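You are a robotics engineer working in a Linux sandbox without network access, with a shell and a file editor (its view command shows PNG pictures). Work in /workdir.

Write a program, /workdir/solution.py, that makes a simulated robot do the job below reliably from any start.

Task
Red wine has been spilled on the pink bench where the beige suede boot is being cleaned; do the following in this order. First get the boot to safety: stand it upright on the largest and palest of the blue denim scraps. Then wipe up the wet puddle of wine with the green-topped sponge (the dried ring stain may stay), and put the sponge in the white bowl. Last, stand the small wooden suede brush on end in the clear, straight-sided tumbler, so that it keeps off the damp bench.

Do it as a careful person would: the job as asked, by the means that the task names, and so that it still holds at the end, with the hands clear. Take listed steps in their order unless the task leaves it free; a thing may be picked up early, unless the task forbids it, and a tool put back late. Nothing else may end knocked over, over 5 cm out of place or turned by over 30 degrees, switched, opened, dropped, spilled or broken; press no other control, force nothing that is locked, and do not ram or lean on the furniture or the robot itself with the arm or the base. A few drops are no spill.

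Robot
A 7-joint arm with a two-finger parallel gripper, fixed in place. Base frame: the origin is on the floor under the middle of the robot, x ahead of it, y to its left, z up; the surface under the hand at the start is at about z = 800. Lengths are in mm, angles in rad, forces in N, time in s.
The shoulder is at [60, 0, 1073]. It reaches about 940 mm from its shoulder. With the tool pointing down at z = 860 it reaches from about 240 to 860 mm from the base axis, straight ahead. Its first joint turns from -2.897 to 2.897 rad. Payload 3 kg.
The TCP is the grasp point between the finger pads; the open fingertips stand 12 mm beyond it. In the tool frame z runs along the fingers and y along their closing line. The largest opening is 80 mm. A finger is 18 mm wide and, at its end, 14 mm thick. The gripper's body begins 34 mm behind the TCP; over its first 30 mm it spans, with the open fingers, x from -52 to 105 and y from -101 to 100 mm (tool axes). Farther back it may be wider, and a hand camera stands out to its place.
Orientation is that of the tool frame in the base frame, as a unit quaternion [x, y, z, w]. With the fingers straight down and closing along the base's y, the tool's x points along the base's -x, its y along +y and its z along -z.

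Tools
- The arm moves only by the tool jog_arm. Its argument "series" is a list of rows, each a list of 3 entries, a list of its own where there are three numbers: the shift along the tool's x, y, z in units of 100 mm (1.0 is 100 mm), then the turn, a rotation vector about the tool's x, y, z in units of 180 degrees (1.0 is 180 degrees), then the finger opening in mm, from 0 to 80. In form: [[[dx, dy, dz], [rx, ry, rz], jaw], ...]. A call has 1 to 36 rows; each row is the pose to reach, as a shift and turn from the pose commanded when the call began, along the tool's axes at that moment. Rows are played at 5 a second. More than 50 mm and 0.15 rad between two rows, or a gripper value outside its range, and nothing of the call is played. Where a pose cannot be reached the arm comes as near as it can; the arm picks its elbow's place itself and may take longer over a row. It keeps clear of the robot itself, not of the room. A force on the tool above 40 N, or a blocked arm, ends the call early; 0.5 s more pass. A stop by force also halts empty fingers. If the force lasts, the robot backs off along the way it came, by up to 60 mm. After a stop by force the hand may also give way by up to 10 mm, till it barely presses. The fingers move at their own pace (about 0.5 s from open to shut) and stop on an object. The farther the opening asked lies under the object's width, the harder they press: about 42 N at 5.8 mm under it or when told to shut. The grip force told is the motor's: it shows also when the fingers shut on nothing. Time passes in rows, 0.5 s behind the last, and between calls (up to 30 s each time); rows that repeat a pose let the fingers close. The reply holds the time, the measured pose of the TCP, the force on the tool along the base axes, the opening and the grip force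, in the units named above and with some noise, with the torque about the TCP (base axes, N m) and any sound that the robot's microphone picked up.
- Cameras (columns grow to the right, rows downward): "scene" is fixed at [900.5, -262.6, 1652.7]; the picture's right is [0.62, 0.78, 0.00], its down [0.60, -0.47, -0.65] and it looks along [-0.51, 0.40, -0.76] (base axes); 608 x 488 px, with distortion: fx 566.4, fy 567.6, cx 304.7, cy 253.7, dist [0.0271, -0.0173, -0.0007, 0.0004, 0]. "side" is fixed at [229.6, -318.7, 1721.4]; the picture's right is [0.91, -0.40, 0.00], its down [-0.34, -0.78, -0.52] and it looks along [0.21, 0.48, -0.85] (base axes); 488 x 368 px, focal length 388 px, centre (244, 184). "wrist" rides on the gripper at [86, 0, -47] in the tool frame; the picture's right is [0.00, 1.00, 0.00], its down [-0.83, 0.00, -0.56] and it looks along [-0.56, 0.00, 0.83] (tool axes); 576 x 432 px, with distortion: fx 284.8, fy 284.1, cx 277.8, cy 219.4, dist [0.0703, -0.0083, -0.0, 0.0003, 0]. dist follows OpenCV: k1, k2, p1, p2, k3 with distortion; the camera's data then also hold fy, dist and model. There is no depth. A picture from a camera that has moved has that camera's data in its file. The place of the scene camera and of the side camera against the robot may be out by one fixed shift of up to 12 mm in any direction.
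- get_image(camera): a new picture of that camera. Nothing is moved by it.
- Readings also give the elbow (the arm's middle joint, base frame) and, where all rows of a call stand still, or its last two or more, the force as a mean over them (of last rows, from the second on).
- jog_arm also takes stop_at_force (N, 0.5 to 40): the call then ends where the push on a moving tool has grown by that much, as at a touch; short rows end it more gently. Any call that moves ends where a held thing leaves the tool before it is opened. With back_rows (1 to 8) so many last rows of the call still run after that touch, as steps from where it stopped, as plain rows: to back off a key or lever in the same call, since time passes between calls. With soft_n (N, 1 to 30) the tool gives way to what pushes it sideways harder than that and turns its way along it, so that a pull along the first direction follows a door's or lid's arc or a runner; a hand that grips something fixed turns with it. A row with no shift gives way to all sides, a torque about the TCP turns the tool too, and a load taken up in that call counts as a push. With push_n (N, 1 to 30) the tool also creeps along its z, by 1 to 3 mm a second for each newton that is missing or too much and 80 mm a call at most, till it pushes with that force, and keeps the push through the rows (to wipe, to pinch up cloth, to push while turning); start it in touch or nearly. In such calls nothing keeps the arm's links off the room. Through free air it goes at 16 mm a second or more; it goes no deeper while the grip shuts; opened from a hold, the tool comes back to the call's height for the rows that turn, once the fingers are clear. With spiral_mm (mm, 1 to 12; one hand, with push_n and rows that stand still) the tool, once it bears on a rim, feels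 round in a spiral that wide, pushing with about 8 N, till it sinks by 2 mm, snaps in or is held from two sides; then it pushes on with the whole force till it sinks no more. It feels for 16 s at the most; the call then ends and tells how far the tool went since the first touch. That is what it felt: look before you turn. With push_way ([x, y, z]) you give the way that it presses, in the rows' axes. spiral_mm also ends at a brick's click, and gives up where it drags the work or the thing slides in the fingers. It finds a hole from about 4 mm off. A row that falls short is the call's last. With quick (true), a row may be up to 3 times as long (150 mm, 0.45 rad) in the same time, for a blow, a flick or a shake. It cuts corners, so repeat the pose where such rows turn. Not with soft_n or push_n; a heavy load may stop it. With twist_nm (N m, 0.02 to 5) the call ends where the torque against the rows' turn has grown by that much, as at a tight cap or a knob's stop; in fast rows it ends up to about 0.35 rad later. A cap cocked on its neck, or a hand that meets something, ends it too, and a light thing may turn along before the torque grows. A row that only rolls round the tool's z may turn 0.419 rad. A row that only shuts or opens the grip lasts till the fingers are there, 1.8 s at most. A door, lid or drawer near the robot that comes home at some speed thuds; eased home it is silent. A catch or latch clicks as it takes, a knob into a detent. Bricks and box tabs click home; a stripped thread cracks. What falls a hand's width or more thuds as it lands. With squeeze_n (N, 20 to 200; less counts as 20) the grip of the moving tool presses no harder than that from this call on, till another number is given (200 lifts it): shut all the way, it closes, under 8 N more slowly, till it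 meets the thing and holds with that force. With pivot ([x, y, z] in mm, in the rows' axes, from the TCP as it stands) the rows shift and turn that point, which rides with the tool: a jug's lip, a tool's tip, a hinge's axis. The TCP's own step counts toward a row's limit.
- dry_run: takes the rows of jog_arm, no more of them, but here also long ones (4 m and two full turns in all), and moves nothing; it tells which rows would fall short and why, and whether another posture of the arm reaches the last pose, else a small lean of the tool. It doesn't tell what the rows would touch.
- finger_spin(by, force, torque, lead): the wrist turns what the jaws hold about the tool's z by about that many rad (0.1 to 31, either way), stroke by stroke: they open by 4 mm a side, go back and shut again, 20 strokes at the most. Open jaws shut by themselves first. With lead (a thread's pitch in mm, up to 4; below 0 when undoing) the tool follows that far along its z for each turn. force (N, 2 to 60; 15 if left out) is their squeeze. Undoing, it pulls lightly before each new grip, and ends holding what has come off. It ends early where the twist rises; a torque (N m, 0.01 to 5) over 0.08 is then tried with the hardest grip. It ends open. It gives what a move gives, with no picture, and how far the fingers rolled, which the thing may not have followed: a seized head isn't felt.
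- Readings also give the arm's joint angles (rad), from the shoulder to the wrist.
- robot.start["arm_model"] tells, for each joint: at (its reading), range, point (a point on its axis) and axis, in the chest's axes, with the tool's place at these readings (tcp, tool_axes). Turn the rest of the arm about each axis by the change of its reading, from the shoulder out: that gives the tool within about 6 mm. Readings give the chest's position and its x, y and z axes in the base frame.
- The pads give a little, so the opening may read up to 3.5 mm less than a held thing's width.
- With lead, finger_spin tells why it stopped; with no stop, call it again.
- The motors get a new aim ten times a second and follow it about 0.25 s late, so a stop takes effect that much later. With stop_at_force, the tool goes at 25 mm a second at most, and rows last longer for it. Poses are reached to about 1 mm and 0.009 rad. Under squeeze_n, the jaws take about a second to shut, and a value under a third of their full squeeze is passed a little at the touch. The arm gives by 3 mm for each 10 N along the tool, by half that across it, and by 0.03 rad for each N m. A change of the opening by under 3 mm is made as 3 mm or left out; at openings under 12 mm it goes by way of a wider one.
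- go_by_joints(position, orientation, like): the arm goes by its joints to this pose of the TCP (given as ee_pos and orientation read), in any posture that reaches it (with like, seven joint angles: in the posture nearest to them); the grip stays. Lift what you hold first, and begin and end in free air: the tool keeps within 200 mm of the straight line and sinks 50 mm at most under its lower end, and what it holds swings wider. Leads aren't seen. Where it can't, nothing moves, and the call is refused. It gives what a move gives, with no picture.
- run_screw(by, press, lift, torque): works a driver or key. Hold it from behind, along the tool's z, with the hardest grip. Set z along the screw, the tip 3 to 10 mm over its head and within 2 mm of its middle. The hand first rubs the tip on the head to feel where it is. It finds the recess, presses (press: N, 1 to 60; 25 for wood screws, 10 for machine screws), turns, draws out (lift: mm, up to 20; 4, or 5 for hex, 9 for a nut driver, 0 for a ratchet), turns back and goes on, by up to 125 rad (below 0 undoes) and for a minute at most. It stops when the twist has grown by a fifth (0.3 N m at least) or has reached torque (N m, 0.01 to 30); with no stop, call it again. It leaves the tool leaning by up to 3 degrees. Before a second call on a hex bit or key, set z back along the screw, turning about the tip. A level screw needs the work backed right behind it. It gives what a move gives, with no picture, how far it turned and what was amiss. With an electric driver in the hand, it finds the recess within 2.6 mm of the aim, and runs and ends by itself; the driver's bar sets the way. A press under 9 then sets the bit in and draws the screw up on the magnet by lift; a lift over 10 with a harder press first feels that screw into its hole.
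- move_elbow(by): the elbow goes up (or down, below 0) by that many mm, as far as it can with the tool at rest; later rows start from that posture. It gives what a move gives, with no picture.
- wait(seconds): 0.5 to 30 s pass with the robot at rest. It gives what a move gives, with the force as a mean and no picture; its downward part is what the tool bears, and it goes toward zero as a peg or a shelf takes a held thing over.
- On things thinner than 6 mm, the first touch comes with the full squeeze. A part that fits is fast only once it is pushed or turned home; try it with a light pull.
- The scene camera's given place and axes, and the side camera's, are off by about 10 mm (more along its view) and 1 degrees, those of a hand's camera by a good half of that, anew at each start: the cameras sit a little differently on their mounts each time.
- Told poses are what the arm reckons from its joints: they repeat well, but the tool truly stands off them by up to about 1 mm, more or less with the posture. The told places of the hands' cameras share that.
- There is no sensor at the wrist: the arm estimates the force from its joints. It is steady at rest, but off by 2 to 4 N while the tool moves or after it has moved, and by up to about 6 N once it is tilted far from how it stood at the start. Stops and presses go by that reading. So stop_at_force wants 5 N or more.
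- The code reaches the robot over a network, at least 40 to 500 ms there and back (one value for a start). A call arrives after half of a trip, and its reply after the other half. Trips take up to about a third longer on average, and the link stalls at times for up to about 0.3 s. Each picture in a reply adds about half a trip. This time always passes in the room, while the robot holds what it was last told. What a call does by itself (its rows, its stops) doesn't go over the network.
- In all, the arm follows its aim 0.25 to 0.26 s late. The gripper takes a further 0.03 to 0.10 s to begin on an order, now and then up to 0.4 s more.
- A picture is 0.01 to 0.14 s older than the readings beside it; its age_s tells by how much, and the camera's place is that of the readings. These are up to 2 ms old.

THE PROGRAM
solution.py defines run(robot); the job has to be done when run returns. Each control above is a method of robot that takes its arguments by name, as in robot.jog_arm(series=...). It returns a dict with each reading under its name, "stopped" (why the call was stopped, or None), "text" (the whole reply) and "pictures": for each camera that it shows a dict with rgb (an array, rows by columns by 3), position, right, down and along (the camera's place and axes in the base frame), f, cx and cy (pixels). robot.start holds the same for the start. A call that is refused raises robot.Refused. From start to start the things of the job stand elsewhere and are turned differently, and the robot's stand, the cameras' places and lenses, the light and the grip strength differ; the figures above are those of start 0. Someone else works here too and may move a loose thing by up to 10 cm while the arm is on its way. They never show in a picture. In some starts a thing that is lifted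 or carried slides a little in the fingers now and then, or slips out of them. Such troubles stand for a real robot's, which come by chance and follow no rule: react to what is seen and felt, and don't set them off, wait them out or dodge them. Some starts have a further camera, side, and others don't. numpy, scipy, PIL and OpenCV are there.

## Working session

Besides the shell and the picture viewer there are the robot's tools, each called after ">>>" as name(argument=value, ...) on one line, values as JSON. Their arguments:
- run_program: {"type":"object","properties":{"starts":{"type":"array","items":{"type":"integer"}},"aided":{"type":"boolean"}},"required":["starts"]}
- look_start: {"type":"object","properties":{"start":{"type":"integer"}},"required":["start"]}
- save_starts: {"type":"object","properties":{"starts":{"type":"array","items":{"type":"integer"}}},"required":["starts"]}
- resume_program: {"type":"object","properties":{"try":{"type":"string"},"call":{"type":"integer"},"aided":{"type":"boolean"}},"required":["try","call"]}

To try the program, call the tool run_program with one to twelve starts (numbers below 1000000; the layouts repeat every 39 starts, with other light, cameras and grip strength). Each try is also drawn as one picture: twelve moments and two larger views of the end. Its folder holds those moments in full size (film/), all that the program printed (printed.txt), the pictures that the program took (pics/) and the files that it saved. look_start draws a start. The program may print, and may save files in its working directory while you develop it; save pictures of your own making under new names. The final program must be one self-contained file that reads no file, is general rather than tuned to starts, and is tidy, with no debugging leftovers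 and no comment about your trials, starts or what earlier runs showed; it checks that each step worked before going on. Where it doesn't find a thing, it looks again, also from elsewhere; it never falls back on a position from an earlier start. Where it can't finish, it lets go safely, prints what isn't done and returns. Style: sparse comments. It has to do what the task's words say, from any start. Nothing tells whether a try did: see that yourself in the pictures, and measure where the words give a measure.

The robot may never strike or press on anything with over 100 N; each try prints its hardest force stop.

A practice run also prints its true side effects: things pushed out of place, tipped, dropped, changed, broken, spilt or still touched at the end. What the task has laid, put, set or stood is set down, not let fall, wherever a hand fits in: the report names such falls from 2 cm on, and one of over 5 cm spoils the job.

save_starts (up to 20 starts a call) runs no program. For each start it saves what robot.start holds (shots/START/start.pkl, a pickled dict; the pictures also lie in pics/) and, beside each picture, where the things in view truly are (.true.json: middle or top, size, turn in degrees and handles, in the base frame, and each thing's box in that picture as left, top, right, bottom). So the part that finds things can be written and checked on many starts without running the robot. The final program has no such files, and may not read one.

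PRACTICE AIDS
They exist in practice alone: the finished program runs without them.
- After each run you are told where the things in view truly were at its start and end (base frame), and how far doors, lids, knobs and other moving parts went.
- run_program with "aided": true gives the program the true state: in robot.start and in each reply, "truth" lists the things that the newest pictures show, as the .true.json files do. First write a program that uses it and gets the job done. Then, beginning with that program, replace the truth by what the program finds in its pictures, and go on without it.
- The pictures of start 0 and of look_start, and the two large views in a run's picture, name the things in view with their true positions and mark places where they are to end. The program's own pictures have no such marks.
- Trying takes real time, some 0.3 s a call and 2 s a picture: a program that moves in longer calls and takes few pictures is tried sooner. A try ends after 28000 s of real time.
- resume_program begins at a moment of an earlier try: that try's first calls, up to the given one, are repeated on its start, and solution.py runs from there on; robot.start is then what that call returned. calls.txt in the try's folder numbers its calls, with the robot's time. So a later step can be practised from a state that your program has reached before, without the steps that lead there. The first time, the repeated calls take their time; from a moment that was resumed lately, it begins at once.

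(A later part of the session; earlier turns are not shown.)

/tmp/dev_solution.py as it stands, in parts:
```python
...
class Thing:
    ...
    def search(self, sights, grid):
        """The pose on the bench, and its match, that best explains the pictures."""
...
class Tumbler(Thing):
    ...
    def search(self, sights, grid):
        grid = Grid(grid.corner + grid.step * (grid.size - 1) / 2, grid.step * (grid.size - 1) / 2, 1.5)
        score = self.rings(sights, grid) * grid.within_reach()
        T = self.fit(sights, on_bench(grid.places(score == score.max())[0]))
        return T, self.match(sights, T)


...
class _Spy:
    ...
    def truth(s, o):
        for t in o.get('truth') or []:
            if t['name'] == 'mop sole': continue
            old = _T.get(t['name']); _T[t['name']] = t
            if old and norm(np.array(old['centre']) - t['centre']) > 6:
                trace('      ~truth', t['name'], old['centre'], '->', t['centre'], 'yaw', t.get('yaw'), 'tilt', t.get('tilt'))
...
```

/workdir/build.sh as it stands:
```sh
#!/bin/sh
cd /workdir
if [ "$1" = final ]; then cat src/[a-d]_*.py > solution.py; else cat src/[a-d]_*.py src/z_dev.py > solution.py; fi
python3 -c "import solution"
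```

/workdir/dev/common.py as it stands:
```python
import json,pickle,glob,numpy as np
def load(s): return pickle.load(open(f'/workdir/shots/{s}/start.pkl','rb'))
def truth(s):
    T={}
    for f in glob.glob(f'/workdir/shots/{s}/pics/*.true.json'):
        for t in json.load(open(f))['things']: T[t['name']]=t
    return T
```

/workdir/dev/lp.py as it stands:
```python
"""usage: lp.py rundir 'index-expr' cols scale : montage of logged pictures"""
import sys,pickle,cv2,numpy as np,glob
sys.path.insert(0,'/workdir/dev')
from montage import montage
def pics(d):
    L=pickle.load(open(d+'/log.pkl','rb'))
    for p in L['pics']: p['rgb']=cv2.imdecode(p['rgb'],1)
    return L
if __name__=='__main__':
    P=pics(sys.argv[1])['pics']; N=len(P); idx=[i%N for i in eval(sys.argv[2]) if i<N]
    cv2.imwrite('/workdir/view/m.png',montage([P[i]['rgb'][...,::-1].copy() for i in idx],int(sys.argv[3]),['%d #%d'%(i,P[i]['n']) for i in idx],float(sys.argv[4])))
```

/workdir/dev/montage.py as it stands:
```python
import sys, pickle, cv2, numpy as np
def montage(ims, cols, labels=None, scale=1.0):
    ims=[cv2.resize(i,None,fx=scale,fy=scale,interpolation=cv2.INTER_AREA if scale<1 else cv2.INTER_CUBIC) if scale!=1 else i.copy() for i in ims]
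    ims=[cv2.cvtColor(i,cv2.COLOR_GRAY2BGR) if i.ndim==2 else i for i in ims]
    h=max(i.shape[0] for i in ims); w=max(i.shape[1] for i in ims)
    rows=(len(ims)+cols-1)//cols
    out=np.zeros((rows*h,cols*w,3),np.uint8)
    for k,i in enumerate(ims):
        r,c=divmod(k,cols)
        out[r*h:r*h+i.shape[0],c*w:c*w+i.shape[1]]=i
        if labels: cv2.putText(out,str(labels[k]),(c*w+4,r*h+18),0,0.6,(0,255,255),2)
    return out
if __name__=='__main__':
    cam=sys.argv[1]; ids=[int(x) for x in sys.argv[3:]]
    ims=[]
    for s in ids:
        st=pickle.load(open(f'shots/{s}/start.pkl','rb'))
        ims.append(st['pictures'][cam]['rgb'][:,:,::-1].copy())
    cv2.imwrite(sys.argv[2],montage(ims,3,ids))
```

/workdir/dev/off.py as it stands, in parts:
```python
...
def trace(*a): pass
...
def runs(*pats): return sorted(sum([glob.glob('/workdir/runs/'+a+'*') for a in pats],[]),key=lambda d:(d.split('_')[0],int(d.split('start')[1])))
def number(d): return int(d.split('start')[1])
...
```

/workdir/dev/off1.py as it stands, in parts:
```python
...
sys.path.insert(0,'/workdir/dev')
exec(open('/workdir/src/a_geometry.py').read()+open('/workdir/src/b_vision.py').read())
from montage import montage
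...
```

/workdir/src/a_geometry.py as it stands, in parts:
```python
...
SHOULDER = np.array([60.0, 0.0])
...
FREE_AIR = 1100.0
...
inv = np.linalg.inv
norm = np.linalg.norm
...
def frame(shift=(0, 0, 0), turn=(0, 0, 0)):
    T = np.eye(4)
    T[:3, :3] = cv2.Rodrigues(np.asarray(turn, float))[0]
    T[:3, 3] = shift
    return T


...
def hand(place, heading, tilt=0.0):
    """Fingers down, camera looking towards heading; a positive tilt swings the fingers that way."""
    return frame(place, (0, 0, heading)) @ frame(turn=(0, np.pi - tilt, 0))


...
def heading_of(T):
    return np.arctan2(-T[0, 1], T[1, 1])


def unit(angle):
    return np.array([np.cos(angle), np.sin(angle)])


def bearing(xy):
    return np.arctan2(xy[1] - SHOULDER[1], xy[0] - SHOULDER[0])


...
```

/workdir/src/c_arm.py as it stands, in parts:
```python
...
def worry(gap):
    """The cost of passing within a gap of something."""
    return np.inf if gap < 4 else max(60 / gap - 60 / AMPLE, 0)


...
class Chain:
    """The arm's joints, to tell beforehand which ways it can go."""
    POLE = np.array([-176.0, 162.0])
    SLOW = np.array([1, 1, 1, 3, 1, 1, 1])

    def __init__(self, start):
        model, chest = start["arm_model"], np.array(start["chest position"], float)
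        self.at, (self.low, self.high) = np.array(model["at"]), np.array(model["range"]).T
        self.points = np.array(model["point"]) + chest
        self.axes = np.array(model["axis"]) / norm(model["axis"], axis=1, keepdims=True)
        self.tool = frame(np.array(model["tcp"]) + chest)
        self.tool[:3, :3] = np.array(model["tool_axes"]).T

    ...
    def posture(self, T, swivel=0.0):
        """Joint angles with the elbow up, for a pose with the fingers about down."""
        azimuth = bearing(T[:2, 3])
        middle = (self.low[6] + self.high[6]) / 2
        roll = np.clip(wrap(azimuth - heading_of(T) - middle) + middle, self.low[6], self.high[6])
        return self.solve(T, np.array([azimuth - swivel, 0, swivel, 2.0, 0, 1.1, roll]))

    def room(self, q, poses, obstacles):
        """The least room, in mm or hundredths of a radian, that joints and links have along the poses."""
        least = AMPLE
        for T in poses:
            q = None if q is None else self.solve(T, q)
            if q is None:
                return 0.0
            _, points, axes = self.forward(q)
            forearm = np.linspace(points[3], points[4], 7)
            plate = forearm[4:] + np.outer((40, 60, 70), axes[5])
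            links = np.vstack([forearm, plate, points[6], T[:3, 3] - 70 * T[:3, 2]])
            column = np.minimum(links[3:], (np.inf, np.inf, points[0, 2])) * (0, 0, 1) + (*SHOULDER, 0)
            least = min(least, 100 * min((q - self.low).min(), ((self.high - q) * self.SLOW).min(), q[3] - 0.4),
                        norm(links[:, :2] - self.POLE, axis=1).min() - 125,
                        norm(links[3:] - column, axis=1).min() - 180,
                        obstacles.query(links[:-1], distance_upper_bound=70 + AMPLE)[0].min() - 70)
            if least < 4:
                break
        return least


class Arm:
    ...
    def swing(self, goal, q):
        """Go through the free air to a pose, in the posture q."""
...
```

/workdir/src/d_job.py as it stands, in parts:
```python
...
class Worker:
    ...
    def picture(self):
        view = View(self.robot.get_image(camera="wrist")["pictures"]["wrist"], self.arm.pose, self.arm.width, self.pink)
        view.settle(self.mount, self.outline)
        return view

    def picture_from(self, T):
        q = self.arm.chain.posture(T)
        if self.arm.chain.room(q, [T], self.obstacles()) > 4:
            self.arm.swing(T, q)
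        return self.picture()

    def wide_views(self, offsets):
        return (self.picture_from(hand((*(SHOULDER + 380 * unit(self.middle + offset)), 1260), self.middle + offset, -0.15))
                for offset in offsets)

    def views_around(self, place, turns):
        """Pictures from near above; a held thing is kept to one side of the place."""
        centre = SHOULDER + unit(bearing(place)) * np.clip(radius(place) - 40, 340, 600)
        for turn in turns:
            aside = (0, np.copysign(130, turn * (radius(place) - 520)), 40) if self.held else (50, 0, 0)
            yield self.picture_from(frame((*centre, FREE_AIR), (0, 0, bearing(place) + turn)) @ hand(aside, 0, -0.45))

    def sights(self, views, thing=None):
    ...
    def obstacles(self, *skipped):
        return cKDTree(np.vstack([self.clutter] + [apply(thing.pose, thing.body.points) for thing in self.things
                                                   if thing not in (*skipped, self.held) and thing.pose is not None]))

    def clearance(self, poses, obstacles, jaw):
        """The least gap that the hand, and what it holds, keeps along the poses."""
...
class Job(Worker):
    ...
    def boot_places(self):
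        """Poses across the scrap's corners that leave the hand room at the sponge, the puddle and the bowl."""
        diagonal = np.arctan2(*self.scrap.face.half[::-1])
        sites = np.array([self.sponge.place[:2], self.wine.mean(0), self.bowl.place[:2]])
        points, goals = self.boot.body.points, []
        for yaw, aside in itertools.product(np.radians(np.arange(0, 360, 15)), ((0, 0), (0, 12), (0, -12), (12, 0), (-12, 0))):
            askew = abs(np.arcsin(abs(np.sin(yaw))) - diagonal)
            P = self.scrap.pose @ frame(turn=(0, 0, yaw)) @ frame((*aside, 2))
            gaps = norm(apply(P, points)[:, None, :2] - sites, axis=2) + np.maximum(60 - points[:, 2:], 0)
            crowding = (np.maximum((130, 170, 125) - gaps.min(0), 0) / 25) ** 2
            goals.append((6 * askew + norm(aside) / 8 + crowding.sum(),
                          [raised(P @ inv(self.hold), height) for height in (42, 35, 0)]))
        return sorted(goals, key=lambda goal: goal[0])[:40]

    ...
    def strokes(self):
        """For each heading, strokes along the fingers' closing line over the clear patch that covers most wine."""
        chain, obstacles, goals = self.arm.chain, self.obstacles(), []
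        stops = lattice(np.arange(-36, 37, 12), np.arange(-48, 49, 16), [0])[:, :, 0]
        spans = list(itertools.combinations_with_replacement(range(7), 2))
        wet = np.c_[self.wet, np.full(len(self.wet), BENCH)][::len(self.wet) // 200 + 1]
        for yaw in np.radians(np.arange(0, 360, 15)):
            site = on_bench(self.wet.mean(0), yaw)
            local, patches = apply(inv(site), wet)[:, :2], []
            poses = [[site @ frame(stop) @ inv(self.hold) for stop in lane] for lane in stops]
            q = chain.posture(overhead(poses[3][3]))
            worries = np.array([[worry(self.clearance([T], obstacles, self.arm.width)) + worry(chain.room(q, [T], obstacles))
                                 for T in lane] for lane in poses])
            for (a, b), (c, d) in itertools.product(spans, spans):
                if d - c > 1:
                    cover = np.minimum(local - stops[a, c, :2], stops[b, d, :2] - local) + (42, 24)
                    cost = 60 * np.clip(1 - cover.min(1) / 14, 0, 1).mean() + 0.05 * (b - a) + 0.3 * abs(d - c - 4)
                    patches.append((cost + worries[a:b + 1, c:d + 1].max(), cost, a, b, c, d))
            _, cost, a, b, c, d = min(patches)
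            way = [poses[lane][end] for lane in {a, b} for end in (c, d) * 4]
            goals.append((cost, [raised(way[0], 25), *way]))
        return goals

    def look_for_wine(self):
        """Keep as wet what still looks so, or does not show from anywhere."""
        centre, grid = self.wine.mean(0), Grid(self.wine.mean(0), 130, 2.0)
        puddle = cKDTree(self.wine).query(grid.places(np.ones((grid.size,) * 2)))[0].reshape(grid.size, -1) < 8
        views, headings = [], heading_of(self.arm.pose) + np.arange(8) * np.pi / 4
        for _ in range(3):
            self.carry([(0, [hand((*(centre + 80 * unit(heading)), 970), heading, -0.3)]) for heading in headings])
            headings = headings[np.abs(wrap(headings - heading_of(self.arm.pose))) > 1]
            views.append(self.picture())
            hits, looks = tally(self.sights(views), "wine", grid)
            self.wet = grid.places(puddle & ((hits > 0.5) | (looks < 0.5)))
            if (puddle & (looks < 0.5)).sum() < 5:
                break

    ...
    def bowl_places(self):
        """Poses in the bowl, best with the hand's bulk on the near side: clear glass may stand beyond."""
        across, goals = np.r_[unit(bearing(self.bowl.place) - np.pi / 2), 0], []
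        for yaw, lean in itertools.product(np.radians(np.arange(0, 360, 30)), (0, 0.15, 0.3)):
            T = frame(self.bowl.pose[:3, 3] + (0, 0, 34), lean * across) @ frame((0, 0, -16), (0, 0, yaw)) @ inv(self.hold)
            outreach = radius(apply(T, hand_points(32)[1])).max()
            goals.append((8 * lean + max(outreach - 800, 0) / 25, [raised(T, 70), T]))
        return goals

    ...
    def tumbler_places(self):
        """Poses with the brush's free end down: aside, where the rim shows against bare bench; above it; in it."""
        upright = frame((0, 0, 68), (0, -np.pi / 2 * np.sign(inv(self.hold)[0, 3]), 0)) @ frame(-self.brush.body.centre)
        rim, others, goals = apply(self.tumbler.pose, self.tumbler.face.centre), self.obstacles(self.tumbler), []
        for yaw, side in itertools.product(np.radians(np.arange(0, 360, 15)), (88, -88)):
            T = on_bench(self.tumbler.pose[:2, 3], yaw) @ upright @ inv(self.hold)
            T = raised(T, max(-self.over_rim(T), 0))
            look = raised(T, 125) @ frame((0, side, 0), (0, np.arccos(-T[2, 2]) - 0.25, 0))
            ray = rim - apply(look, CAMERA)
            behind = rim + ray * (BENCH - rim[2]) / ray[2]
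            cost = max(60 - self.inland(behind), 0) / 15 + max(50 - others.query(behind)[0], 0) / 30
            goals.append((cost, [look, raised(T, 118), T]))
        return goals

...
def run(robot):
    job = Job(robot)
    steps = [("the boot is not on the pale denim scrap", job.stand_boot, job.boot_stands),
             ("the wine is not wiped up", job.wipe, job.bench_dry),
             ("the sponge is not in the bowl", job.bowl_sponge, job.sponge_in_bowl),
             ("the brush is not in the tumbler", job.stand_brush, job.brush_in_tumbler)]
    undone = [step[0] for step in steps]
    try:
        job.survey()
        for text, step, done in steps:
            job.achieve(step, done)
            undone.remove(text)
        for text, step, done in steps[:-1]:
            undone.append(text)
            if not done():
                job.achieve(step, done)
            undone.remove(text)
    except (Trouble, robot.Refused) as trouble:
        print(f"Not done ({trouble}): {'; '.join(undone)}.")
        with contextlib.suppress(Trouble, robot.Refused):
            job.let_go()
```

```bash
cd /workdir && awk '$1>=120 && $1<=232' runs/020_start193/trace.txt | grep -v "pic \|spot\|go_ " | sed 's/ q \[.*\]//' | cut -c1-150
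```

```text
 123.8 sponge_in_bowl True cpu 0.2
 123.8    choose 36 evals 21 cost 10.67 strain 10.45 <-49.0 0.0 20.0 178.0 -0.0 26.9> 0 cpu 0.1
 130.0   #64 jog 6 [ 481 -371  930] h-26 t17 F [0.3, 0.5, -0.3] w 61.90 0.20 
 130.0 reach_over brush cpu 0.1
 130.0 watch brush 0.25 cpu 0.1
 132.0   #66 jog 2 [ 480 -371  860] h-26 t16 F [1.2, -0.6, -0.3] w 61.90 0.10 
 132.0 watch brush 2.10 cpu 0.1
 135.4   #68 jog 10 stop_at_force=10 [ 478 -371  821] h-26 t17 F [-0.2, 0.9, 0.4] w 61.90 0.10 
 135.4 watch brush 0.46 cpu 0.1
 137.7   #70 jog 3 [ 478 -371  820] h-26 t17 F [-0.2, 0.9, 0.2] w 39.90 34.00 
 138.9   #71 jog 2 [ 478 -371  845] h-26 t17 F [0.0, 0.7, -2.4] w 39.90 34.30 
 138.9       ~truth suede brush [436.0, -350.0, 817.0] -> [435.0, -350.0, 842.0] yaw 153.00 tilt 0
 138.9 check_hold brush off [ 1. -1.  1.] tilt 0 w 39.90 <40.7 0.5 34.1 177.8 0.2 27.1> cpu 0.8
 138.9    choose 2016 evals 30 cost -0.50 strain 0.05 -191.03 0 False cpu 0.4
 144.6   #73 jog 24 [ 465 -203  990] h31 t3 F [-0.3, 0.5, 0.1] w 0.00 17.70 stopped in row 16: the held thing left the tool; the commanded pose is sto
 144.6       ~truth suede brush [435.0, -350.0, 842.0] -> [443.0, -274.0, 822.0] yaw -151.00 tilt 96
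 144.6 !! carry Trouble stopped in row 16: the held thing left the tool; the commanded pose is now the measured one
 144.6 !! stand_brush Trouble stopped in row 16: the held thing left the tool; the commanded pose is now the measured one
 145.7   #74 jog 1 [ 465 -203 1010] h31 t3 F [-0.1, -0.6, 0.7] w 0.00 17.50 
 147.1   #75 jog 3 [ 464 -202 1101] h31 t0 F [-1.4, 0.4, -0.3] w 0.00 16.50 
 148.9   #76 jog 3 [ 465 -203 1101] h31 t0 F [-0.4, 0.2, 0.7] w 80.20 0.10 
 148.9 let_go cpu 0.0
 163.1 brush_in_tumbler False cpu 0.2
 163.1    choose 36 evals 1 cost 0.00 strain 0.40 <-49.0 0.0 17.0 168.5 -0.0 63.4> 0 cpu 0.0
 169.2   #88 jog 10 [ 400 -297  927] h-150 t40 F [-1.1, 1.1, 1.0] w 61.90 0.10 
 169.2 reach_over brush cpu 0.0
 169.2 watch brush 1.61 cpu 0.1
 171.1   #90 jog 2 [ 400 -297  857] h-151 t41 F [-0.9, -0.7, 0.9] w 61.90 0.10 
 171.1 watch brush 0.89 cpu 0.1
 174.7   #92 jog 11 stop_at_force=10 [ 400 -296  817] h-151 t41 F [-0.2, 0.1, 2.0] w 61.90 0.00 
 174.7 watch brush 3.96 cpu 0.1
 176.9   #94 jog 3 [ 400 -296  817] h-151 t41 F [-0.1, 0.1, 2.0] w 33.10 34.20 
 178.1   #95 jog 2 [ 400 -296  842] h-151 t41 F [-0.3, 0.6, -1.7] w 33.10 34.10 
 178.1       ~truth suede brush [443.0, -274.0, 820.0] -> [442.0, -273.0, 845.0] yaw -152.00 tilt 90
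 178.1 check_hold brush off [-0. -1.  0.] tilt 90 w 33.10 <24.8 -0.4 45.1 -168.3 0.4 -63.6> cpu 0.8
 178.1    choose 2016 evals 226 cost 0.40 strain 1.56 -141.33 0 True cpu 3.1
 184.8   #97 jog 36 [ 404 -285  921] h-139 t37 F [0.6, -1.1, -0.9] w 0.00 26.80 stopped in row 6: the held thing left the tool; the commanded pose is 
 184.8       ~truth suede brush [442.0, -273.0, 845.0] -> [382.0, -305.0, 820.0] yaw -149.00 tilt 90
 184.8 !! carry Trouble stopped in row 6: the held thing left the tool; the commanded pose is now the measured one
 184.8 !! stand_brush Trouble stopped in row 6: the held thing left the tool; the commanded pose is now the measured one
 186.2   #98 jog 3 [ 403 -285 1010] h-139 t37 F [-1.5, 0.8, -0.8] w 0.00 26.40 
 188.5   #99 jog 6 [ 404 -286 1100] h-139 t0 F [-0.6, 0.5, -0.4] w 0.00 26.20 
 190.5   #100 jog 3 [ 404 -286 1100] h-139 t0 F [-0.7, 0.7, -0.2] w 80.20 0.00 
 190.5 let_go cpu 0.0
 205.9 brush_in_tumbler False cpu 0.2
 205.9    choose 36 evals 1 cost 0.00 strain 0.09 <-49.0 0.0 17.0 168.5 -0.0 63.4> 0 cpu 0.0
 211.7   #112 jog 10 [ 345 -339  927] h-142 t41 F [-0.5, -0.5, -0.3] w 61.90 0.00 
 211.7 reach_over brush cpu 0.0
 211.7 watch brush 8.70 cpu 0.1
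 213.6   #114 jog 2 [ 341 -331  857] h-147 t41 F [-0.6, -0.4, 0.3] w 61.90 0.00 
 213.6 watch brush 0.64 cpu 0.1
 217.2   #116 jog 11 stop_at_force=10 [ 341 -331  817] h-147 t41 F [0.3, -0.6, -0.1] w 61.90 0.10 
 217.2 watch brush 4.88 cpu 0.1
 219.5   #118 jog 3 [ 341 -331  817] h-147 t41 F [0.2, -0.7, -0.2] w 33.10 34.10 
 220.7   #119 jog 2 [ 341 -331  842] h-147 t41 F [-1.0, 0.3, -1.0] w 33.10 33.70 
 220.7       ~truth suede brush [382.0, -305.0, 820.0] -> [382.0, -305.0, 845.0] yaw -148.00 tilt 89
 220.7 check_hold brush off [-1.  0. -1.] tilt 89 w 33.10 <25.5 0.7 45.6 168.1 0.3 63.6> cpu 0.9
 220.7    choose 2016 evals 125 cost 0.10 strain 0.65 -197.20 0 True cpu 1.8
 226.1   #121 jog 36 [ 351 -313  874] h-129 t36 F [-0.7, -0.3, -1.3] w 2.70 0.10 stopped in row 6: the held thing left the tool; the commanded pose is
 226.1       ~truth suede brush [382.0, -305.0, 844.0] -> [385.0, -295.0, 820.0] yaw -141.00 tilt 90
 226.1 !! carry Trouble stopped in row 6: the held thing left the tool; the commanded pose is now the measured one
 226.1 !! stand_brush Trouble stopped in row 6: the held thing left the tool; the commanded pose is now the measured one
 227.7   #122 jog 4 [ 351 -312 1010] h-129 t36 F [-0.3, -0.3, -2.1] w 0.00 26.00 
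 229.7   #123 jog 6 [ 351 -313 1100] h-129 t0 F [1.0, -0.2, -0.6] w 0.00 26.30 
 231.6   #124 jog 3 [ 351 -313 1100] h-129 t0 F [0.9, 0.0, -0.5] w 79.40 0.10 
 231.6 let_go cpu 0.0
```

```bash
cd /workdir && cat > dev/overwine.py <<'EOF'
exec(open('/workdir/dev/off.py').read())
import re
seen=set()
for d in runs('016','017','018','020'):
    n=number(d)%39
    if n in seen: continue
    seen.add(n)
    t=open(d+'/trace.txt').read()
    L=pickle.load(open(d+'/log.pkl','rb')); wine=L['wine']
    m=re.search(r'spot boot True <(\S+) (\S+) \S+ \S+ \S+ (\S+)>',t); a=np.array([float(m[1]),float(m[2])]); ya=np.radians(float(m[3]))
    T=truth(n); b=np.array(T['pale denim scrap']['centre'][:2])
    line=np.linspace(a,b,30); tr=cKDTree(wine)
    print(n,'len',round(norm(a-b)),'centre line gap',round(tr.query(line)[0].min()),'start gap',round(tr.query(a)[0]),'end gap',round(tr.query(b)[0]))
EOF
python3 dev/overwine.py | sort -k7 -n | head -24; grep -h -B1 "stand_boot Trouble" runs/0{16,17,18,20}*/trace.txt | grep -c "stand_boot"
```

```text
23 len 327 centre line gap 97 start gap 115 end gap 235
10 len 298 centre line gap 128 start gap 148 end gap 233
36 len 356 centre line gap 145 start gap 199 end gap 233
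28 len 354 centre line gap 148 start gap 198 end gap 234
26 len 304 centre line gap 149 start gap 179 end gap 234
20 len 305 centre line gap 150 start gap 181 end gap 233
15 len 370 centre line gap 151 start gap 214 end gap 234
34 len 314 centre line gap 157 start gap 195 end gap 234
22 len 203 centre line gap 158 start gap 159 end gap 235
11 len 350 centre line gap 160 start gap 213 end gap 236
2 len 181 centre line gap 162 start gap 162 end gap 234
37 len 313 centre line gap 164 start gap 201 end gap 235
31 len 385 centre line gap 165 start gap 252 end gap 233
27 len 214 centre line gap 172 start gap 177 end gap 235
17 len 389 centre line gap 175 start gap 272 end gap 232
18 len 334 centre line gap 175 start gap 230 end gap 235
24 len 415 centre line gap 177 start gap 286 end gap 234
0 len 337 centre line gap 183 start gap 250 end gap 233
8 len 329 centre line gap 188 start gap 253 end gap 232
4 len 279 centre line gap 189 start gap 233 end gap 232
30 len 430 centre line gap 191 start gap 325 end gap 234
13 len 367 centre line gap 194 start gap 291 end gap 232
19 len 305 centre line gap 194 start gap 246 end gap 235
29 len 447 centre line gap 196 start gap 353 end gap 232
12
```

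```bash
cd /workdir && for f in runs/0{09,10,11,12,13,14,15,16,17,18,20}*/trace.txt; do grep -B4 "stand_boot Trouble" $f | grep "truth suede boot" | tail -3 | sed "s|^|$(dirname $f | cut -d/ -f2) |" | cut -c1-140; done | head -50; awk 'length>120 {print FILENAME": "FNR": "length}' src/[a-d]_*.py
```

```text
013_start252   39.7       ~truth suede boot [313.0, 739.0, 926.0] -> [313.0, 738.0, 897.0] yaw 172.00 tilt 1
016_start84   69.9       ~truth suede boot [605.0, 507.0, 938.0] -> [550.0, 543.0, 894.0] yaw 171.00 tilt 0
017_start89   36.7       ~truth suede boot [571.0, -89.0, 938.0] -> [576.0, -52.0, 894.0] yaw -58.00 tilt 0
017_start89   70.6       ~truth suede boot [576.0, -53.0, 938.0] -> [594.0, 33.0, 894.0] yaw -53.00 tilt 0
017_start99   39.9       ~truth suede boot [610.0, 497.0, 939.0] -> [572.0, 523.0, 894.0] yaw 119.00 tilt 0
018_start108   39.9       ~truth suede boot [612.0, 359.0, 938.0] -> [575.0, 395.0, 895.0] yaw -140.00 tilt 3
020_start118   63.9       ~truth suede boot [670.0, -105.0, 894.0] -> [664.0, -104.0, 894.0] yaw -120.00 tilt 0
020_start145   31.2       ~truth suede boot [547.0, -89.0, 939.0] -> [587.0, 60.0, 894.0] yaw -43.00 tilt 0
src/d_job.py: 29: 124
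src/d_job.py: 332: 127
src/d_job.py: 383: 125
src/d_job.py: 425: 123grep: runs/011*/trace.txt: No such file or directory
```

View /workdir/runs/020_start232/film.png

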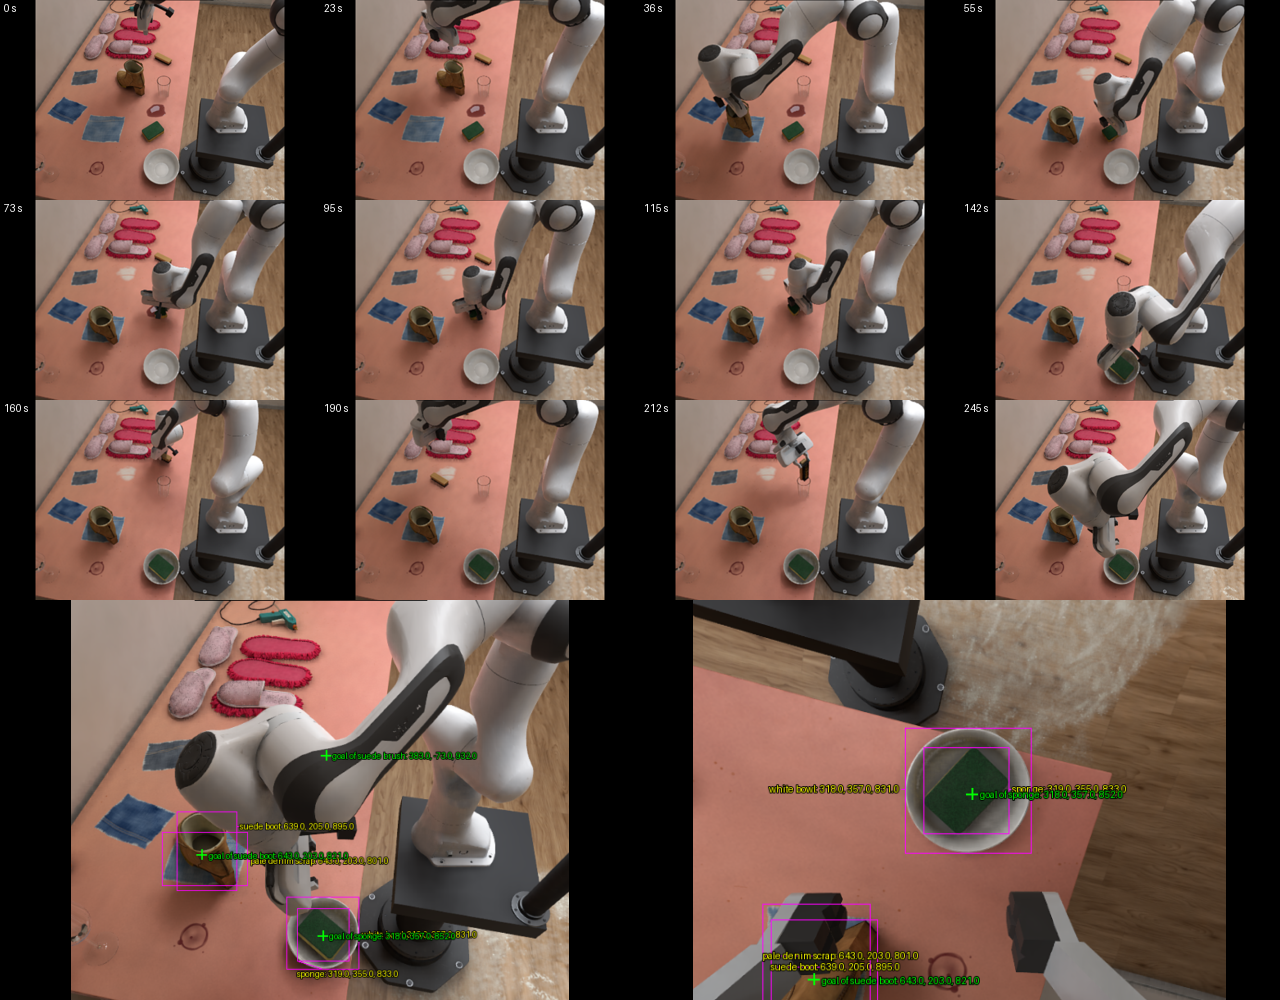

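```bash
cd /workdir && python3 - <<'EOF'
def sub(path, old, new):
    s=open(path).read(); assert s.count(old)==1,(path,old,s.count(old)); open(path,'w').write(s.replace(old,new))
J='src/d_job.py'; A='src/c_arm.py'
sub(J,'''    def picture_from(self, T):
        q = self.arm.chain.posture(T)
        if self.arm.chain.room(q, [T], self.obstacles()) > 4:
            self.arm.swing(T, q)
        return self.picture()

    def wide_views(self, offsets):
        return (self.picture_from(hand((*(SHOULDER + 380 * unit(self.middle + offset)), 1260), self.middle + offset, -0.15))
                for offset in offsets)
''','''    def go_aloft(self, T):
        q = self.arm.chain.posture(T)
        if self.arm.chain.room(q, [T], self.obstacles()) > 4:
            self.arm.swing(T, q)

    def lookout(self, offset=0.0):
        """A pose high over the near side of the bench."""
        return hand((*(SHOULDER + 380 * unit(self.middle + offset)), 1260), self.middle + offset, -0.15)

    def wide_views(self, offsets):
        for offset in offsets:
            self.go_aloft(self.lookout(offset))
            yield self.picture()
''')
sub(J,'''            yield self.picture_from(frame((*centre, FREE_AIR), (0, 0, bearing(place) + turn)) @ hand(aside, 0, -0.45))
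''','''            self.go_aloft(frame((*centre, FREE_AIR), (0, 0, bearing(place) + turn)) @ hand(aside, 0, -0.45))
            yield self.picture()
''')
sub(J,'''        points, goals = self.boot.body.points, []
        for yaw, aside in itertools.product(np.radians(np.arange(0, 360, 15)), ((0, 0), (0, 12), (0, -12), (12, 0), (-12, 0))):
''','''        points, goals = self.boot.body.points, []
        for yaw, aside in itertools.product(compass(24), ((0, 0), (0, 12), (0, -12), (12, 0), (-12, 0))):
''')
sub(J,'''        for yaw in np.radians(np.arange(0, 360, 15)):
            site''','''        for yaw in compass(24):
            site''')
sub(J,'''            worries = np.array([[worry(self.clearance([T], obstacles, self.arm.width)) + worry(chain.room(q, [T], obstacles))
                                 for T in lane] for lane in poses])
''','''            worries = np.array([[worry(self.clearance([T], obstacles, jaw)) + worry(chain.room(q, [T], obstacles))
                                 for T in lane] for lane in poses])
''')
sub(J,'''        chain, obstacles, goals = self.arm.chain, self.obstacles(), []
''','''        chain, jaw, obstacles, goals = self.arm.chain, self.arm.width, self.obstacles(), []
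''')
sub(J,'''heading_of(self.arm.pose) + np.arange(8) * np.pi / 4''','''heading_of(self.arm.pose) + compass(8)''')
sub(J,'''        for yaw, lean in itertools.product(np.radians(np.arange(0, 360, 30)), (0, 0.15, 0.3)):
            T = frame(self.bowl.pose[:3, 3] + (0, 0, 34), lean * across) @ frame((0, 0, -16), (0, 0, yaw)) @ inv(self.hold)
''','''        for yaw, lean in itertools.product(compass(12), (0, 0.15, 0.3)):
            inside = frame(self.bowl.pose[:3, 3] + (0, 0, 34), lean * across) @ frame((0, 0, -16), (0, 0, yaw))
            T = inside @ inv(self.hold)
''')
sub(J,'''itertools.product(np.radians(np.arange(0, 360, 15)), (88, -88))''','''itertools.product(compass(24), (88, -88))''')
sub(J,'''            undone.remove(text)
    except (Trouble''','''            undone.remove(text)
        job.go_aloft(job.lookout())
    except (Trouble''')
sub(J,'''        print(f"Not done ({trouble}): {'; '.join(undone)}.")
''','''        if undone:
            print(f"Not done ({trouble}): {'; '.join(undone)}.")
''')
sub('src/a_geometry.py','''def bearing(xy):''','''def compass(count):
    return np.arange(count) * 2 * np.pi / count


def bearing(xy):''')
sub(A,'''    POLE = np.array([-176.0, 162.0])
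    SLOW = np.array([1, 1, 1, 3, 1, 1, 1])
''','''    MAST = np.array([-176.0, 162.0])
''')
sub(A,'''            least = min(least, 100 * min((q - self.low).min(), ((self.high - q) * self.SLOW).min(), q[3] - 0.4),
                        norm(links[:, :2] - self.POLE, axis=1).min() - 125,
''','''            # A folded elbow needs less to spare than the other joints.
            spare = np.r_[q - self.low, (self.high - q) * (1, 1, 1, 3, 1, 1, 1), q[3] - 0.4]
            least = min(least, 100 * spare.min(),
                        norm(links[:, :2] - self.MAST, axis=1).min() - 125,
''')
EOF
./build.sh; awk 'length>120 {print FILENAME": "FNR": "length}' src/[a-d]_*.py; grep -n "picture_from\|POLE" src/*.py; python3 -m pyflakes solution.py 2>&1 | head
```

```text
python3.13: No module named pyflakes
```

>>> run_program(starts=[226,228,230,233,220,209,222,204,200,201,202,207], aided=true)

```text
start 226: the program ran to its end; ended at 180 s after 100 calls; force stops 0; side effects: none; picture: runs/021_start226/film.png
truly, at the start (base frame, mm): suede boot middle [507.0, 395.0, 894.0], turned 23.0 degrees; pale denim scrap middle [275.0, 704.0, 801.0], its own corners [[275.0, 581.0, 801.0], [392.0, 726.0, 802.0], [279.0, 821.0, 801.0], [161.0, 676.0, 801.0]], 100% lying open; sponge middle [70.0, 573.0, 816.0]; white bowl middle [16.0, 759.0, 831.0], turned 127.0 degrees; suede brush middle [443.0, 76.0, 816.0], turned 40.0 degrees; tumbler middle [258.0, 247.0, 855.0], turned 77.0 degrees
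truly, at the end (base frame, mm): suede boot middle [274.0, 702.0, 895.0], turned 5.0 degrees; pale denim scrap middle [276.0, 704.0, 801.0], its own corners [[276.0, 581.0, 801.0], [393.0, 726.0, 802.0], [279.0, 821.0, 801.0], [162.0, 675.0, 801.0]], 100% lying open; sponge middle [16.0, 761.0, 833.0]; white bowl middle [16.0, 759.0, 831.0], turned 127.0 degrees; suede brush middle [257.0, 247.0, 869.0], turned 165.0 degrees; tumbler middle [258.0, 247.0, 855.0], turned 77.0 degrees
truly, parts that move: small spray bottle trigger turns from 0 (shut) to 20 (open) degrees: -0 at the start, -0 to -0 on the way, -0 at the end

start 228: the program ran to its end; ended at 186 s after 101 calls; force stops 0; side effects: none; picture: runs/021_start228/film.png
truly, at the start (base frame, mm): suede boot middle [326.0, -476.0, 894.0], turned 131.0 degrees; pale denim scrap middle [633.0, -275.0, 801.0], its own corners [[510.0, -275.0, 801.0], [655.0, -392.0, 802.0], [751.0, -279.0, 801.0], [605.0, -161.0, 801.0]], 100% lying open; sponge middle [408.0, -29.0, 816.0]; white bowl middle [628.0, 72.0, 831.0], turned 176.0 degrees; suede brush middle [18.0, -414.0, 816.0], turned 170.0 degrees; tumbler middle [105.0, -486.0, 855.0], turned 134.0 degrees
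truly, at the end (base frame, mm): suede boot middle [634.0, -276.0, 895.0], turned 97.0 degrees; pale denim scrap middle [633.0, -276.0, 801.0], its own corners [[510.0, -276.0, 801.0], [655.0, -393.0, 802.0], [750.0, -279.0, 801.0], [605.0, -162.0, 801.0]], 100% lying open; sponge middle [629.0, 70.0, 833.0]; white bowl middle [628.0, 72.0, 831.0], turned 176.0 degrees; suede brush middle [106.0, -493.0, 869.0], turned -50.0 degrees; tumbler middle [105.0, -487.0, 855.0], turned 134.0 degrees
truly, parts that move: small spray bottle trigger turns from 0 (shut) to 20 (open) degrees: -0 at the start, -0 to -0 on the way, -0 at the end; shoe care drawer slides from 0 (shut) to 340 (open) mm: 0 at the start, 0 to 0 on the way, 0 at the end; craft drawer slides from 0 (shut) to 340 (open) mm: 0 at the start, 0 to 0 on the way, 0 at the end

start 230: the program ran to its end; ended at 196 s after 100 calls; force stops 0; side effects: none; picture: runs/021_start230/film.png
truly, at the start (base frame, mm): suede boot middle [511.0, 490.0, 894.0], turned -28.0 degrees; pale denim scrap middle [275.0, 704.0, 801.0], its own corners [[275.0, 581.0, 801.0], [392.0, 726.0, 802.0], [279.0, 821.0, 801.0], [161.0, 676.0, 801.0]], 100% lying open; sponge middle [166.0, 547.0, 816.0]; white bowl middle [-7.0, 648.0, 831.0], turned 71.0 degrees; suede brush middle [510.0, 84.0, 816.0], turned -148.0 degrees; tumbler middle [286.0, 522.0, 855.0], turned -65.0 degrees
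truly, at the end (base frame, mm): suede boot middle [277.0, 703.0, 895.0], turned 5.0 degrees; pale denim scrap middle [279.0, 705.0, 801.0], its own corners [[279.0, 582.0, 801.0], [397.0, 727.0, 802.0], [283.0, 822.0, 801.0], [165.0, 677.0, 801.0]], 100% lying open; sponge middle [-6.0, 650.0, 833.0]; white bowl middle [-7.0, 648.0, 831.0], turned 70.0 degrees; suede brush middle [286.0, 529.0, 869.0], turned -90.0 degrees; tumbler middle [286.0, 522.0, 855.0], turned -66.0 degrees
truly, parts that move: shoe care drawer slides from 0 (shut) to 340 (open) mm: 0 at the start, 0 to 0 on the way, 0 at the end; small spray bottle trigger turns from 0 (shut) to 20 (open) degrees: -0 at the start, -0 to -0 on the way, -0 at the end; craft drawer slides from 0 (shut) to 340 (open) mm: 0 at the start, 0 to 0 on the way, 0 at the end

start 233: the program ran to its end; ended at 195 s after 100 calls; force stops 0; side effects: none; picture: runs/021_start233/film.png
truly, at the start (base frame, mm): suede boot middle [565.0, 414.0, 894.0], turned -85.0 degrees; pale denim scrap middle [311.0, 668.0, 801.0], its own corners [[311.0, 546.0, 801.0], [428.0, 691.0, 802.0], [314.0, 786.0, 801.0], [196.0, 641.0, 801.0]], 100% lying open; sponge middle [137.0, 468.0, 816.0]; white bowl middle [-4.0, 563.0, 831.0], turned 106.0 degrees; suede brush middle [477.0, 50.0, 816.0], turned -120.0 degrees; tumbler middle [394.0, 104.0, 855.0], turned -166.0 degrees
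truly, at the end (base frame, mm): suede boot middle [310.0, 670.0, 895.0], turned -87.0 degrees; pale denim scrap middle [311.0, 668.0, 801.0], its own corners [[310.0, 545.0, 801.0], [428.0, 690.0, 802.0], [314.0, 786.0, 801.0], [196.0, 641.0, 801.0]], 100% lying open; sponge middle [-5.0, 563.0, 833.0]; white bowl middle [-4.0, 563.0, 831.0], turned 106.0 degrees; suede brush middle [393.0, 110.0, 869.0], turned 91.0 degrees; tumbler middle [394.0, 104.0, 855.0], turned -166.0 degrees

start 220: the program ran to its end; ended at 210 s after 102 calls; force stops 0; side effects: none; picture: runs/021_start220/film.png
truly, at the start (base frame, mm): suede boot middle [481.0, 459.0, 894.0], turned 136.0 degrees; pale denim scrap middle [311.0, 598.0, 801.0], its own corners [[311.0, 475.0, 801.0], [428.0, 620.0, 802.0], [314.0, 715.0, 801.0], [197.0, 570.0, 801.0]], 100% lying open; sponge middle [18.0, 456.0, 816.0]; white bowl middle [52.0, 709.0, 831.0], turned 135.0 degrees; suede brush middle [468.0, 65.0, 816.0], turned -106.0 degrees; tumbler middle [144.0, 262.0, 855.0], turned -162.0 degrees
truly, at the end (base frame, mm): suede boot middle [309.0, 597.0, 895.0], turned 96.0 degrees; pale denim scrap middle [311.0, 599.0, 801.0], its own corners [[311.0, 476.0, 801.0], [428.0, 621.0, 802.0], [314.0, 716.0, 801.0], [197.0, 571.0, 801.0]], 100% lying open; sponge middle [52.0, 710.0, 833.0]; white bowl middle [52.0, 709.0, 831.0], turned 135.0 degrees; suede brush middle [147.0, 262.0, 869.0], turned 109.0 degrees; tumbler middle [144.0, 262.0, 855.0], turned -162.0 degrees
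truly, parts that move: small spray bottle trigger turns from 0 (shut) to 20 (open) degrees: -0 at the start, -0 to -0 on the way, -0 at the end

start 209: the program ran to its end; ended at 219 s after 98 calls; force stops 0; side effects: none; picture: runs/021_start209/film.png
truly, at the start (base frame, mm): suede boot middle [605.0, 451.0, 894.0], turned 27.0 degrees; pale denim scrap middle [311.0, 739.0, 801.0], its own corners [[311.0, 616.0, 801.0], [428.0, 762.0, 802.0], [314.0, 857.0, 801.0], [196.0, 711.0, 801.0]], 100% lying open; sponge middle [171.0, 567.0, 816.0]; white bowl middle [6.0, 778.0, 831.0], turned 54.0 degrees; suede brush middle [562.0, 185.0, 816.0], turned -90.0 degrees; tumbler middle [351.0, 501.0, 855.0], turned -57.0 degrees
truly, at the end (base frame, mm): suede boot middle [307.0, 738.0, 895.0], turned 22.0 degrees; pale denim scrap middle [310.0, 739.0, 801.0], its own corners [[310.0, 616.0, 801.0], [427.0, 762.0, 802.0], [314.0, 857.0, 801.0], [196.0, 711.0, 801.0]], 100% lying open; sponge middle [6.0, 779.0, 833.0]; white bowl middle [6.0, 778.0, 831.0], turned 54.0 degrees; suede brush middle [355.0, 507.0, 869.0], turned 75.0 degrees; tumbler middle [351.0, 501.0, 855.0], turned -57.0 degrees
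truly, parts that move: shoe care drawer slides from 0 (shut) to 340 (open) mm: 0 at the start, 0 to 0 on the way, 0 at the end; small spray bottle trigger turns from 0 (shut) to 20 (open) degrees: -0 at the start, -0 to -0 on the way, -0 at the end

start 222: the program ran to its end; ended at 182 s after 97 calls; force stops 0; side effects: none; picture: runs/021_start222/film.png
truly, at the start (base frame, mm): suede boot middle [510.0, 496.0, 894.0], turned 20.0 degrees; pale denim scrap middle [381.0, 668.0, 801.0], its own corners [[381.0, 546.0, 801.0], [499.0, 691.0, 802.0], [385.0, 786.0, 801.0], [267.0, 641.0, 801.0]], 100% lying open; sponge middle [175.0, 402.0, 816.0]; white bowl middle [14.0, 616.0, 831.0], turned 68.0 degrees; suede brush middle [634.0, 331.0, 816.0], turned -135.0 degrees; tumbler middle [390.0, 286.0, 855.0], turned 6.0 degrees
truly, at the end (base frame, mm): suede boot middle [381.0, 669.0, 895.0], turned 6.0 degrees; pale denim scrap middle [382.0, 668.0, 801.0], its own corners [[382.0, 545.0, 801.0], [499.0, 691.0, 802.0], [385.0, 786.0, 801.0], [268.0, 640.0, 801.0]], 100% lying open; sponge middle [15.0, 616.0, 833.0]; white bowl middle [14.0, 616.0, 831.0], turned 68.0 degrees; suede brush middle [391.0, 294.0, 869.0], turned -105.0 degrees; tumbler middle [390.0, 286.0, 855.0], turned 6.0 degrees
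truly, parts that move: small spray bottle trigger turns from 0 (shut) to 20 (open) degrees: -0 at the start, -0 to -0 on the way, -0 at the end; shoe care drawer slides from 0 (shut) to 340 (open) mm: 0 at the start, 0 to 0 on the way, 0 at the end

start 204: the program ran to its end; ended at 210 s after 103 calls; force stops 0; side effects: none; picture: runs/021_start204/film.png
truly, at the start (base frame, mm): suede boot middle [441.0, -506.0, 894.0], turned 24.0 degrees; pale denim scrap middle [633.0, -275.0, 801.0], its own corners [[510.0, -275.0, 801.0], [656.0, -392.0, 802.0], [751.0, -278.0, 801.0], [605.0, -161.0, 801.0]], 100% lying open; sponge middle [708.0, -174.0, 816.0]; white bowl middle [639.0, 106.0, 831.0], turned -46.0 degrees; suede brush middle [164.0, -484.0, 816.0], turned -112.0 degrees; tumbler middle [303.0, -319.0, 855.0], turned 148.0 degrees
truly, at the end (base frame, mm): suede boot middle [632.0, -284.0, 895.0], turned -8.0 degrees; pale denim scrap middle [633.0, -275.0, 801.0], its own corners [[510.0, -275.0, 801.0], [656.0, -392.0, 802.0], [751.0, -278.0, 801.0], [605.0, -161.0, 801.0]], 100% lying open; sponge middle [642.0, 106.0, 834.0]; white bowl middle [639.0, 106.0, 831.0], turned -46.0 degrees; suede brush middle [304.0, -319.0, 869.0], turned -106.0 degrees; tumbler middle [303.0, -319.0, 855.0], turned 148.0 degrees
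truly, parts that move: small spray bottle trigger turns from 0 (shut) to 20 (open) degrees: -0 at the start, -0 to -0 on the way, -0 at the end; shoe care drawer slides from 0 (shut) to 340 (open) mm: 0 at the start, 0 to 0 on the way, 0 at the end; craft drawer slides from 0 (shut) to 340 (open) mm: 0 at the start, 0 to 0 on the way, 0 at the end

start 200: the program ran to its end; ended at 180 s after 99 calls; force stops 0; side effects: none; picture: runs/021_start200/film.png
truly, at the start (base frame, mm): suede boot middle [789.0, -75.0, 894.0], turned -95.0 degrees; pale denim scrap middle [742.0, 303.0, 801.0], its own corners [[655.0, 216.0, 801.0], [841.0, 236.0, 802.0], [828.0, 384.0, 801.0], [642.0, 364.0, 801.0]], 100% lying open; sponge middle [550.0, 275.0, 816.0]; white bowl middle [521.0, 594.0, 831.0], turned -5.0 degrees; suede brush middle [396.0, 37.0, 816.0], turned -168.0 degrees; tumbler middle [611.0, 46.0, 855.0], turned -122.0 degrees
truly, at the end (base frame, mm): suede boot middle [741.0, 307.0, 895.0], turned -130.0 degrees; pale denim scrap middle [742.0, 303.0, 801.0], its own corners [[655.0, 216.0, 801.0], [841.0, 236.0, 802.0], [828.0, 384.0, 801.0], [642.0, 364.0, 801.0]], 100% lying open; sponge middle [521.0, 595.0, 833.0]; white bowl middle [521.0, 594.0, 831.0], turned -5.0 degrees; suede brush middle [616.0, 51.0, 869.0], turned -149.0 degrees; tumbler middle [611.0, 46.0, 855.0], turned -122.0 degrees
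truly, parts that move: shoe care drawer slides from 0 (shut) to 340 (open) mm: 0 at the start, 0 to 0 on the way, 0 at the end; craft drawer slides from 0 (shut) to 340 (open) mm: 0 at the start, 0 to 0 on the way, 0 at the end; small spray bottle trigger turns from 0 (shut) to 20 (open) degrees: -0 at the start, -0 to -0 on the way, -0 at the end

start 201: the program ran to its end; ended at 166 s after 98 calls; force stops 0; side effects: none; picture: runs/021_start201/film.png
truly, at the start (base frame, mm): suede boot middle [608.0, 505.0, 894.0], turned 155.0 degrees; pale denim scrap middle [381.0, 668.0, 801.0], its own corners [[381.0, 546.0, 801.0], [498.0, 691.0, 802.0], [385.0, 786.0, 801.0], [267.0, 641.0, 801.0]], 100% lying open; sponge middle [269.0, 521.0, 816.0]; white bowl middle [21.0, 615.0, 831.0], turned 97.0 degrees; suede brush middle [435.0, 419.0, 816.0], turned -22.0 degrees; tumbler middle [474.0, 88.0, 855.0], turned 123.0 degrees
truly, at the end (base frame, mm): suede boot middle [384.0, 668.0, 895.0], turned -176.0 degrees; pale denim scrap middle [382.0, 668.0, 801.0], its own corners [[382.0, 546.0, 801.0], [499.0, 691.0, 802.0], [385.0, 786.0, 801.0], [268.0, 640.0, 801.0]], 100% lying open; sponge middle [23.0, 615.0, 833.0]; white bowl middle [21.0, 615.0, 831.0], turned 97.0 degrees; suede brush middle [474.0, 88.0, 869.0], turned 60.0 degrees; tumbler middle [474.0, 88.0, 855.0], turned 123.0 degrees
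truly, parts that move: shoe care drawer slides from 0 (shut) to 340 (open) mm: 0 at the start, 0 to 0 on the way, 0 at the end

start 202: the program ran to its end; ended at 167 s after 97 calls; force stops 0; side effects: none; picture: runs/021_start202/film.png
truly, at the start (base frame, mm): suede boot middle [595.0, 479.0, 894.0], turned 48.0 degrees; pale denim scrap middle [346.0, 704.0, 801.0], its own corners [[346.0, 581.0, 801.0], [463.0, 726.0, 802.0], [349.0, 821.0, 801.0], [232.0, 676.0, 801.0]], 100% lying open; sponge middle [154.0, 568.0, 816.0]; white bowl middle [37.0, 689.0, 831.0], turned 53.0 degrees; suede brush middle [581.0, 178.0, 816.0], turned -44.0 degrees; tumbler middle [450.0, 305.0, 855.0], turned -136.0 degrees
truly, at the end (base frame, mm): suede boot middle [346.0, 704.0, 895.0], turned 5.0 degrees; pale denim scrap middle [346.0, 704.0, 801.0], its own corners [[346.0, 581.0, 801.0], [463.0, 726.0, 802.0], [350.0, 821.0, 801.0], [232.0, 676.0, 801.0]], 100% lying open; sponge middle [36.0, 689.0, 833.0]; white bowl middle [37.0, 689.0, 831.0], turned 53.0 degrees; suede brush middle [451.0, 311.0, 869.0], turned 59.0 degrees; tumbler middle [450.0, 305.0, 855.0], turned -136.0 degrees
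truly, parts that move: shoe care drawer slides from 0 (shut) to 340 (open) mm: 0 at the start, 0 to 0 on the way, 0 at the end; small spray bottle trigger turns from 0 (shut) to 20 (open) degrees: -0 at the start, -0 to -0 on the way, -0 at the end; craft drawer slides from 0 (shut) to 340 (open) mm: 0 at the start, 0 to 0 on the way, 0 at the end

start 207: the program ran to its end; ended at 198 s after 97 calls; force stops 0; side effects: none; picture: runs/021_start207/film.png
truly, at the start (base frame, mm): suede boot middle [731.0, -3.0, 894.0], turned 52.0 degrees; pale denim scrap middle [692.0, 303.0, 801.0], its own corners [[605.0, 216.0, 801.0], [791.0, 236.0, 802.0], [778.0, 384.0, 801.0], [592.0, 364.0, 801.0]], 100% lying open; sponge middle [343.0, 194.0, 816.0]; white bowl middle [398.0, 569.0, 831.0], turned 117.0 degrees; suede brush middle [496.0, 28.0, 816.0], turned 131.0 degrees; tumbler middle [421.0, -186.0, 855.0], turned -159.0 degrees
truly, at the end (base frame, mm): suede boot middle [690.0, 302.0, 895.0], turned 51.0 degrees; pale denim scrap middle [692.0, 303.0, 801.0], its own corners [[605.0, 216.0, 801.0], [791.0, 236.0, 802.0], [778.0, 384.0, 801.0], [592.0, 364.0, 801.0]], 100% lying open; sponge middle [400.0, 568.0, 833.0]; white bowl middle [398.0, 569.0, 831.0], turned 117.0 degrees; suede brush middle [423.0, -186.0, 869.0], turned -150.0 degrees; tumbler middle [421.0, -186.0, 855.0], turned -159.0 degrees
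truly, parts that move: small spray bottle trigger turns from 0 (shut) to 20 (open) degrees: -0 at the start, -0 to -0 on the way, -0 at the end; shoe care drawer slides from 0 (shut) to 340 (open) mm: 0 at the start, 0 to 0 on the way, 0 at the end
```

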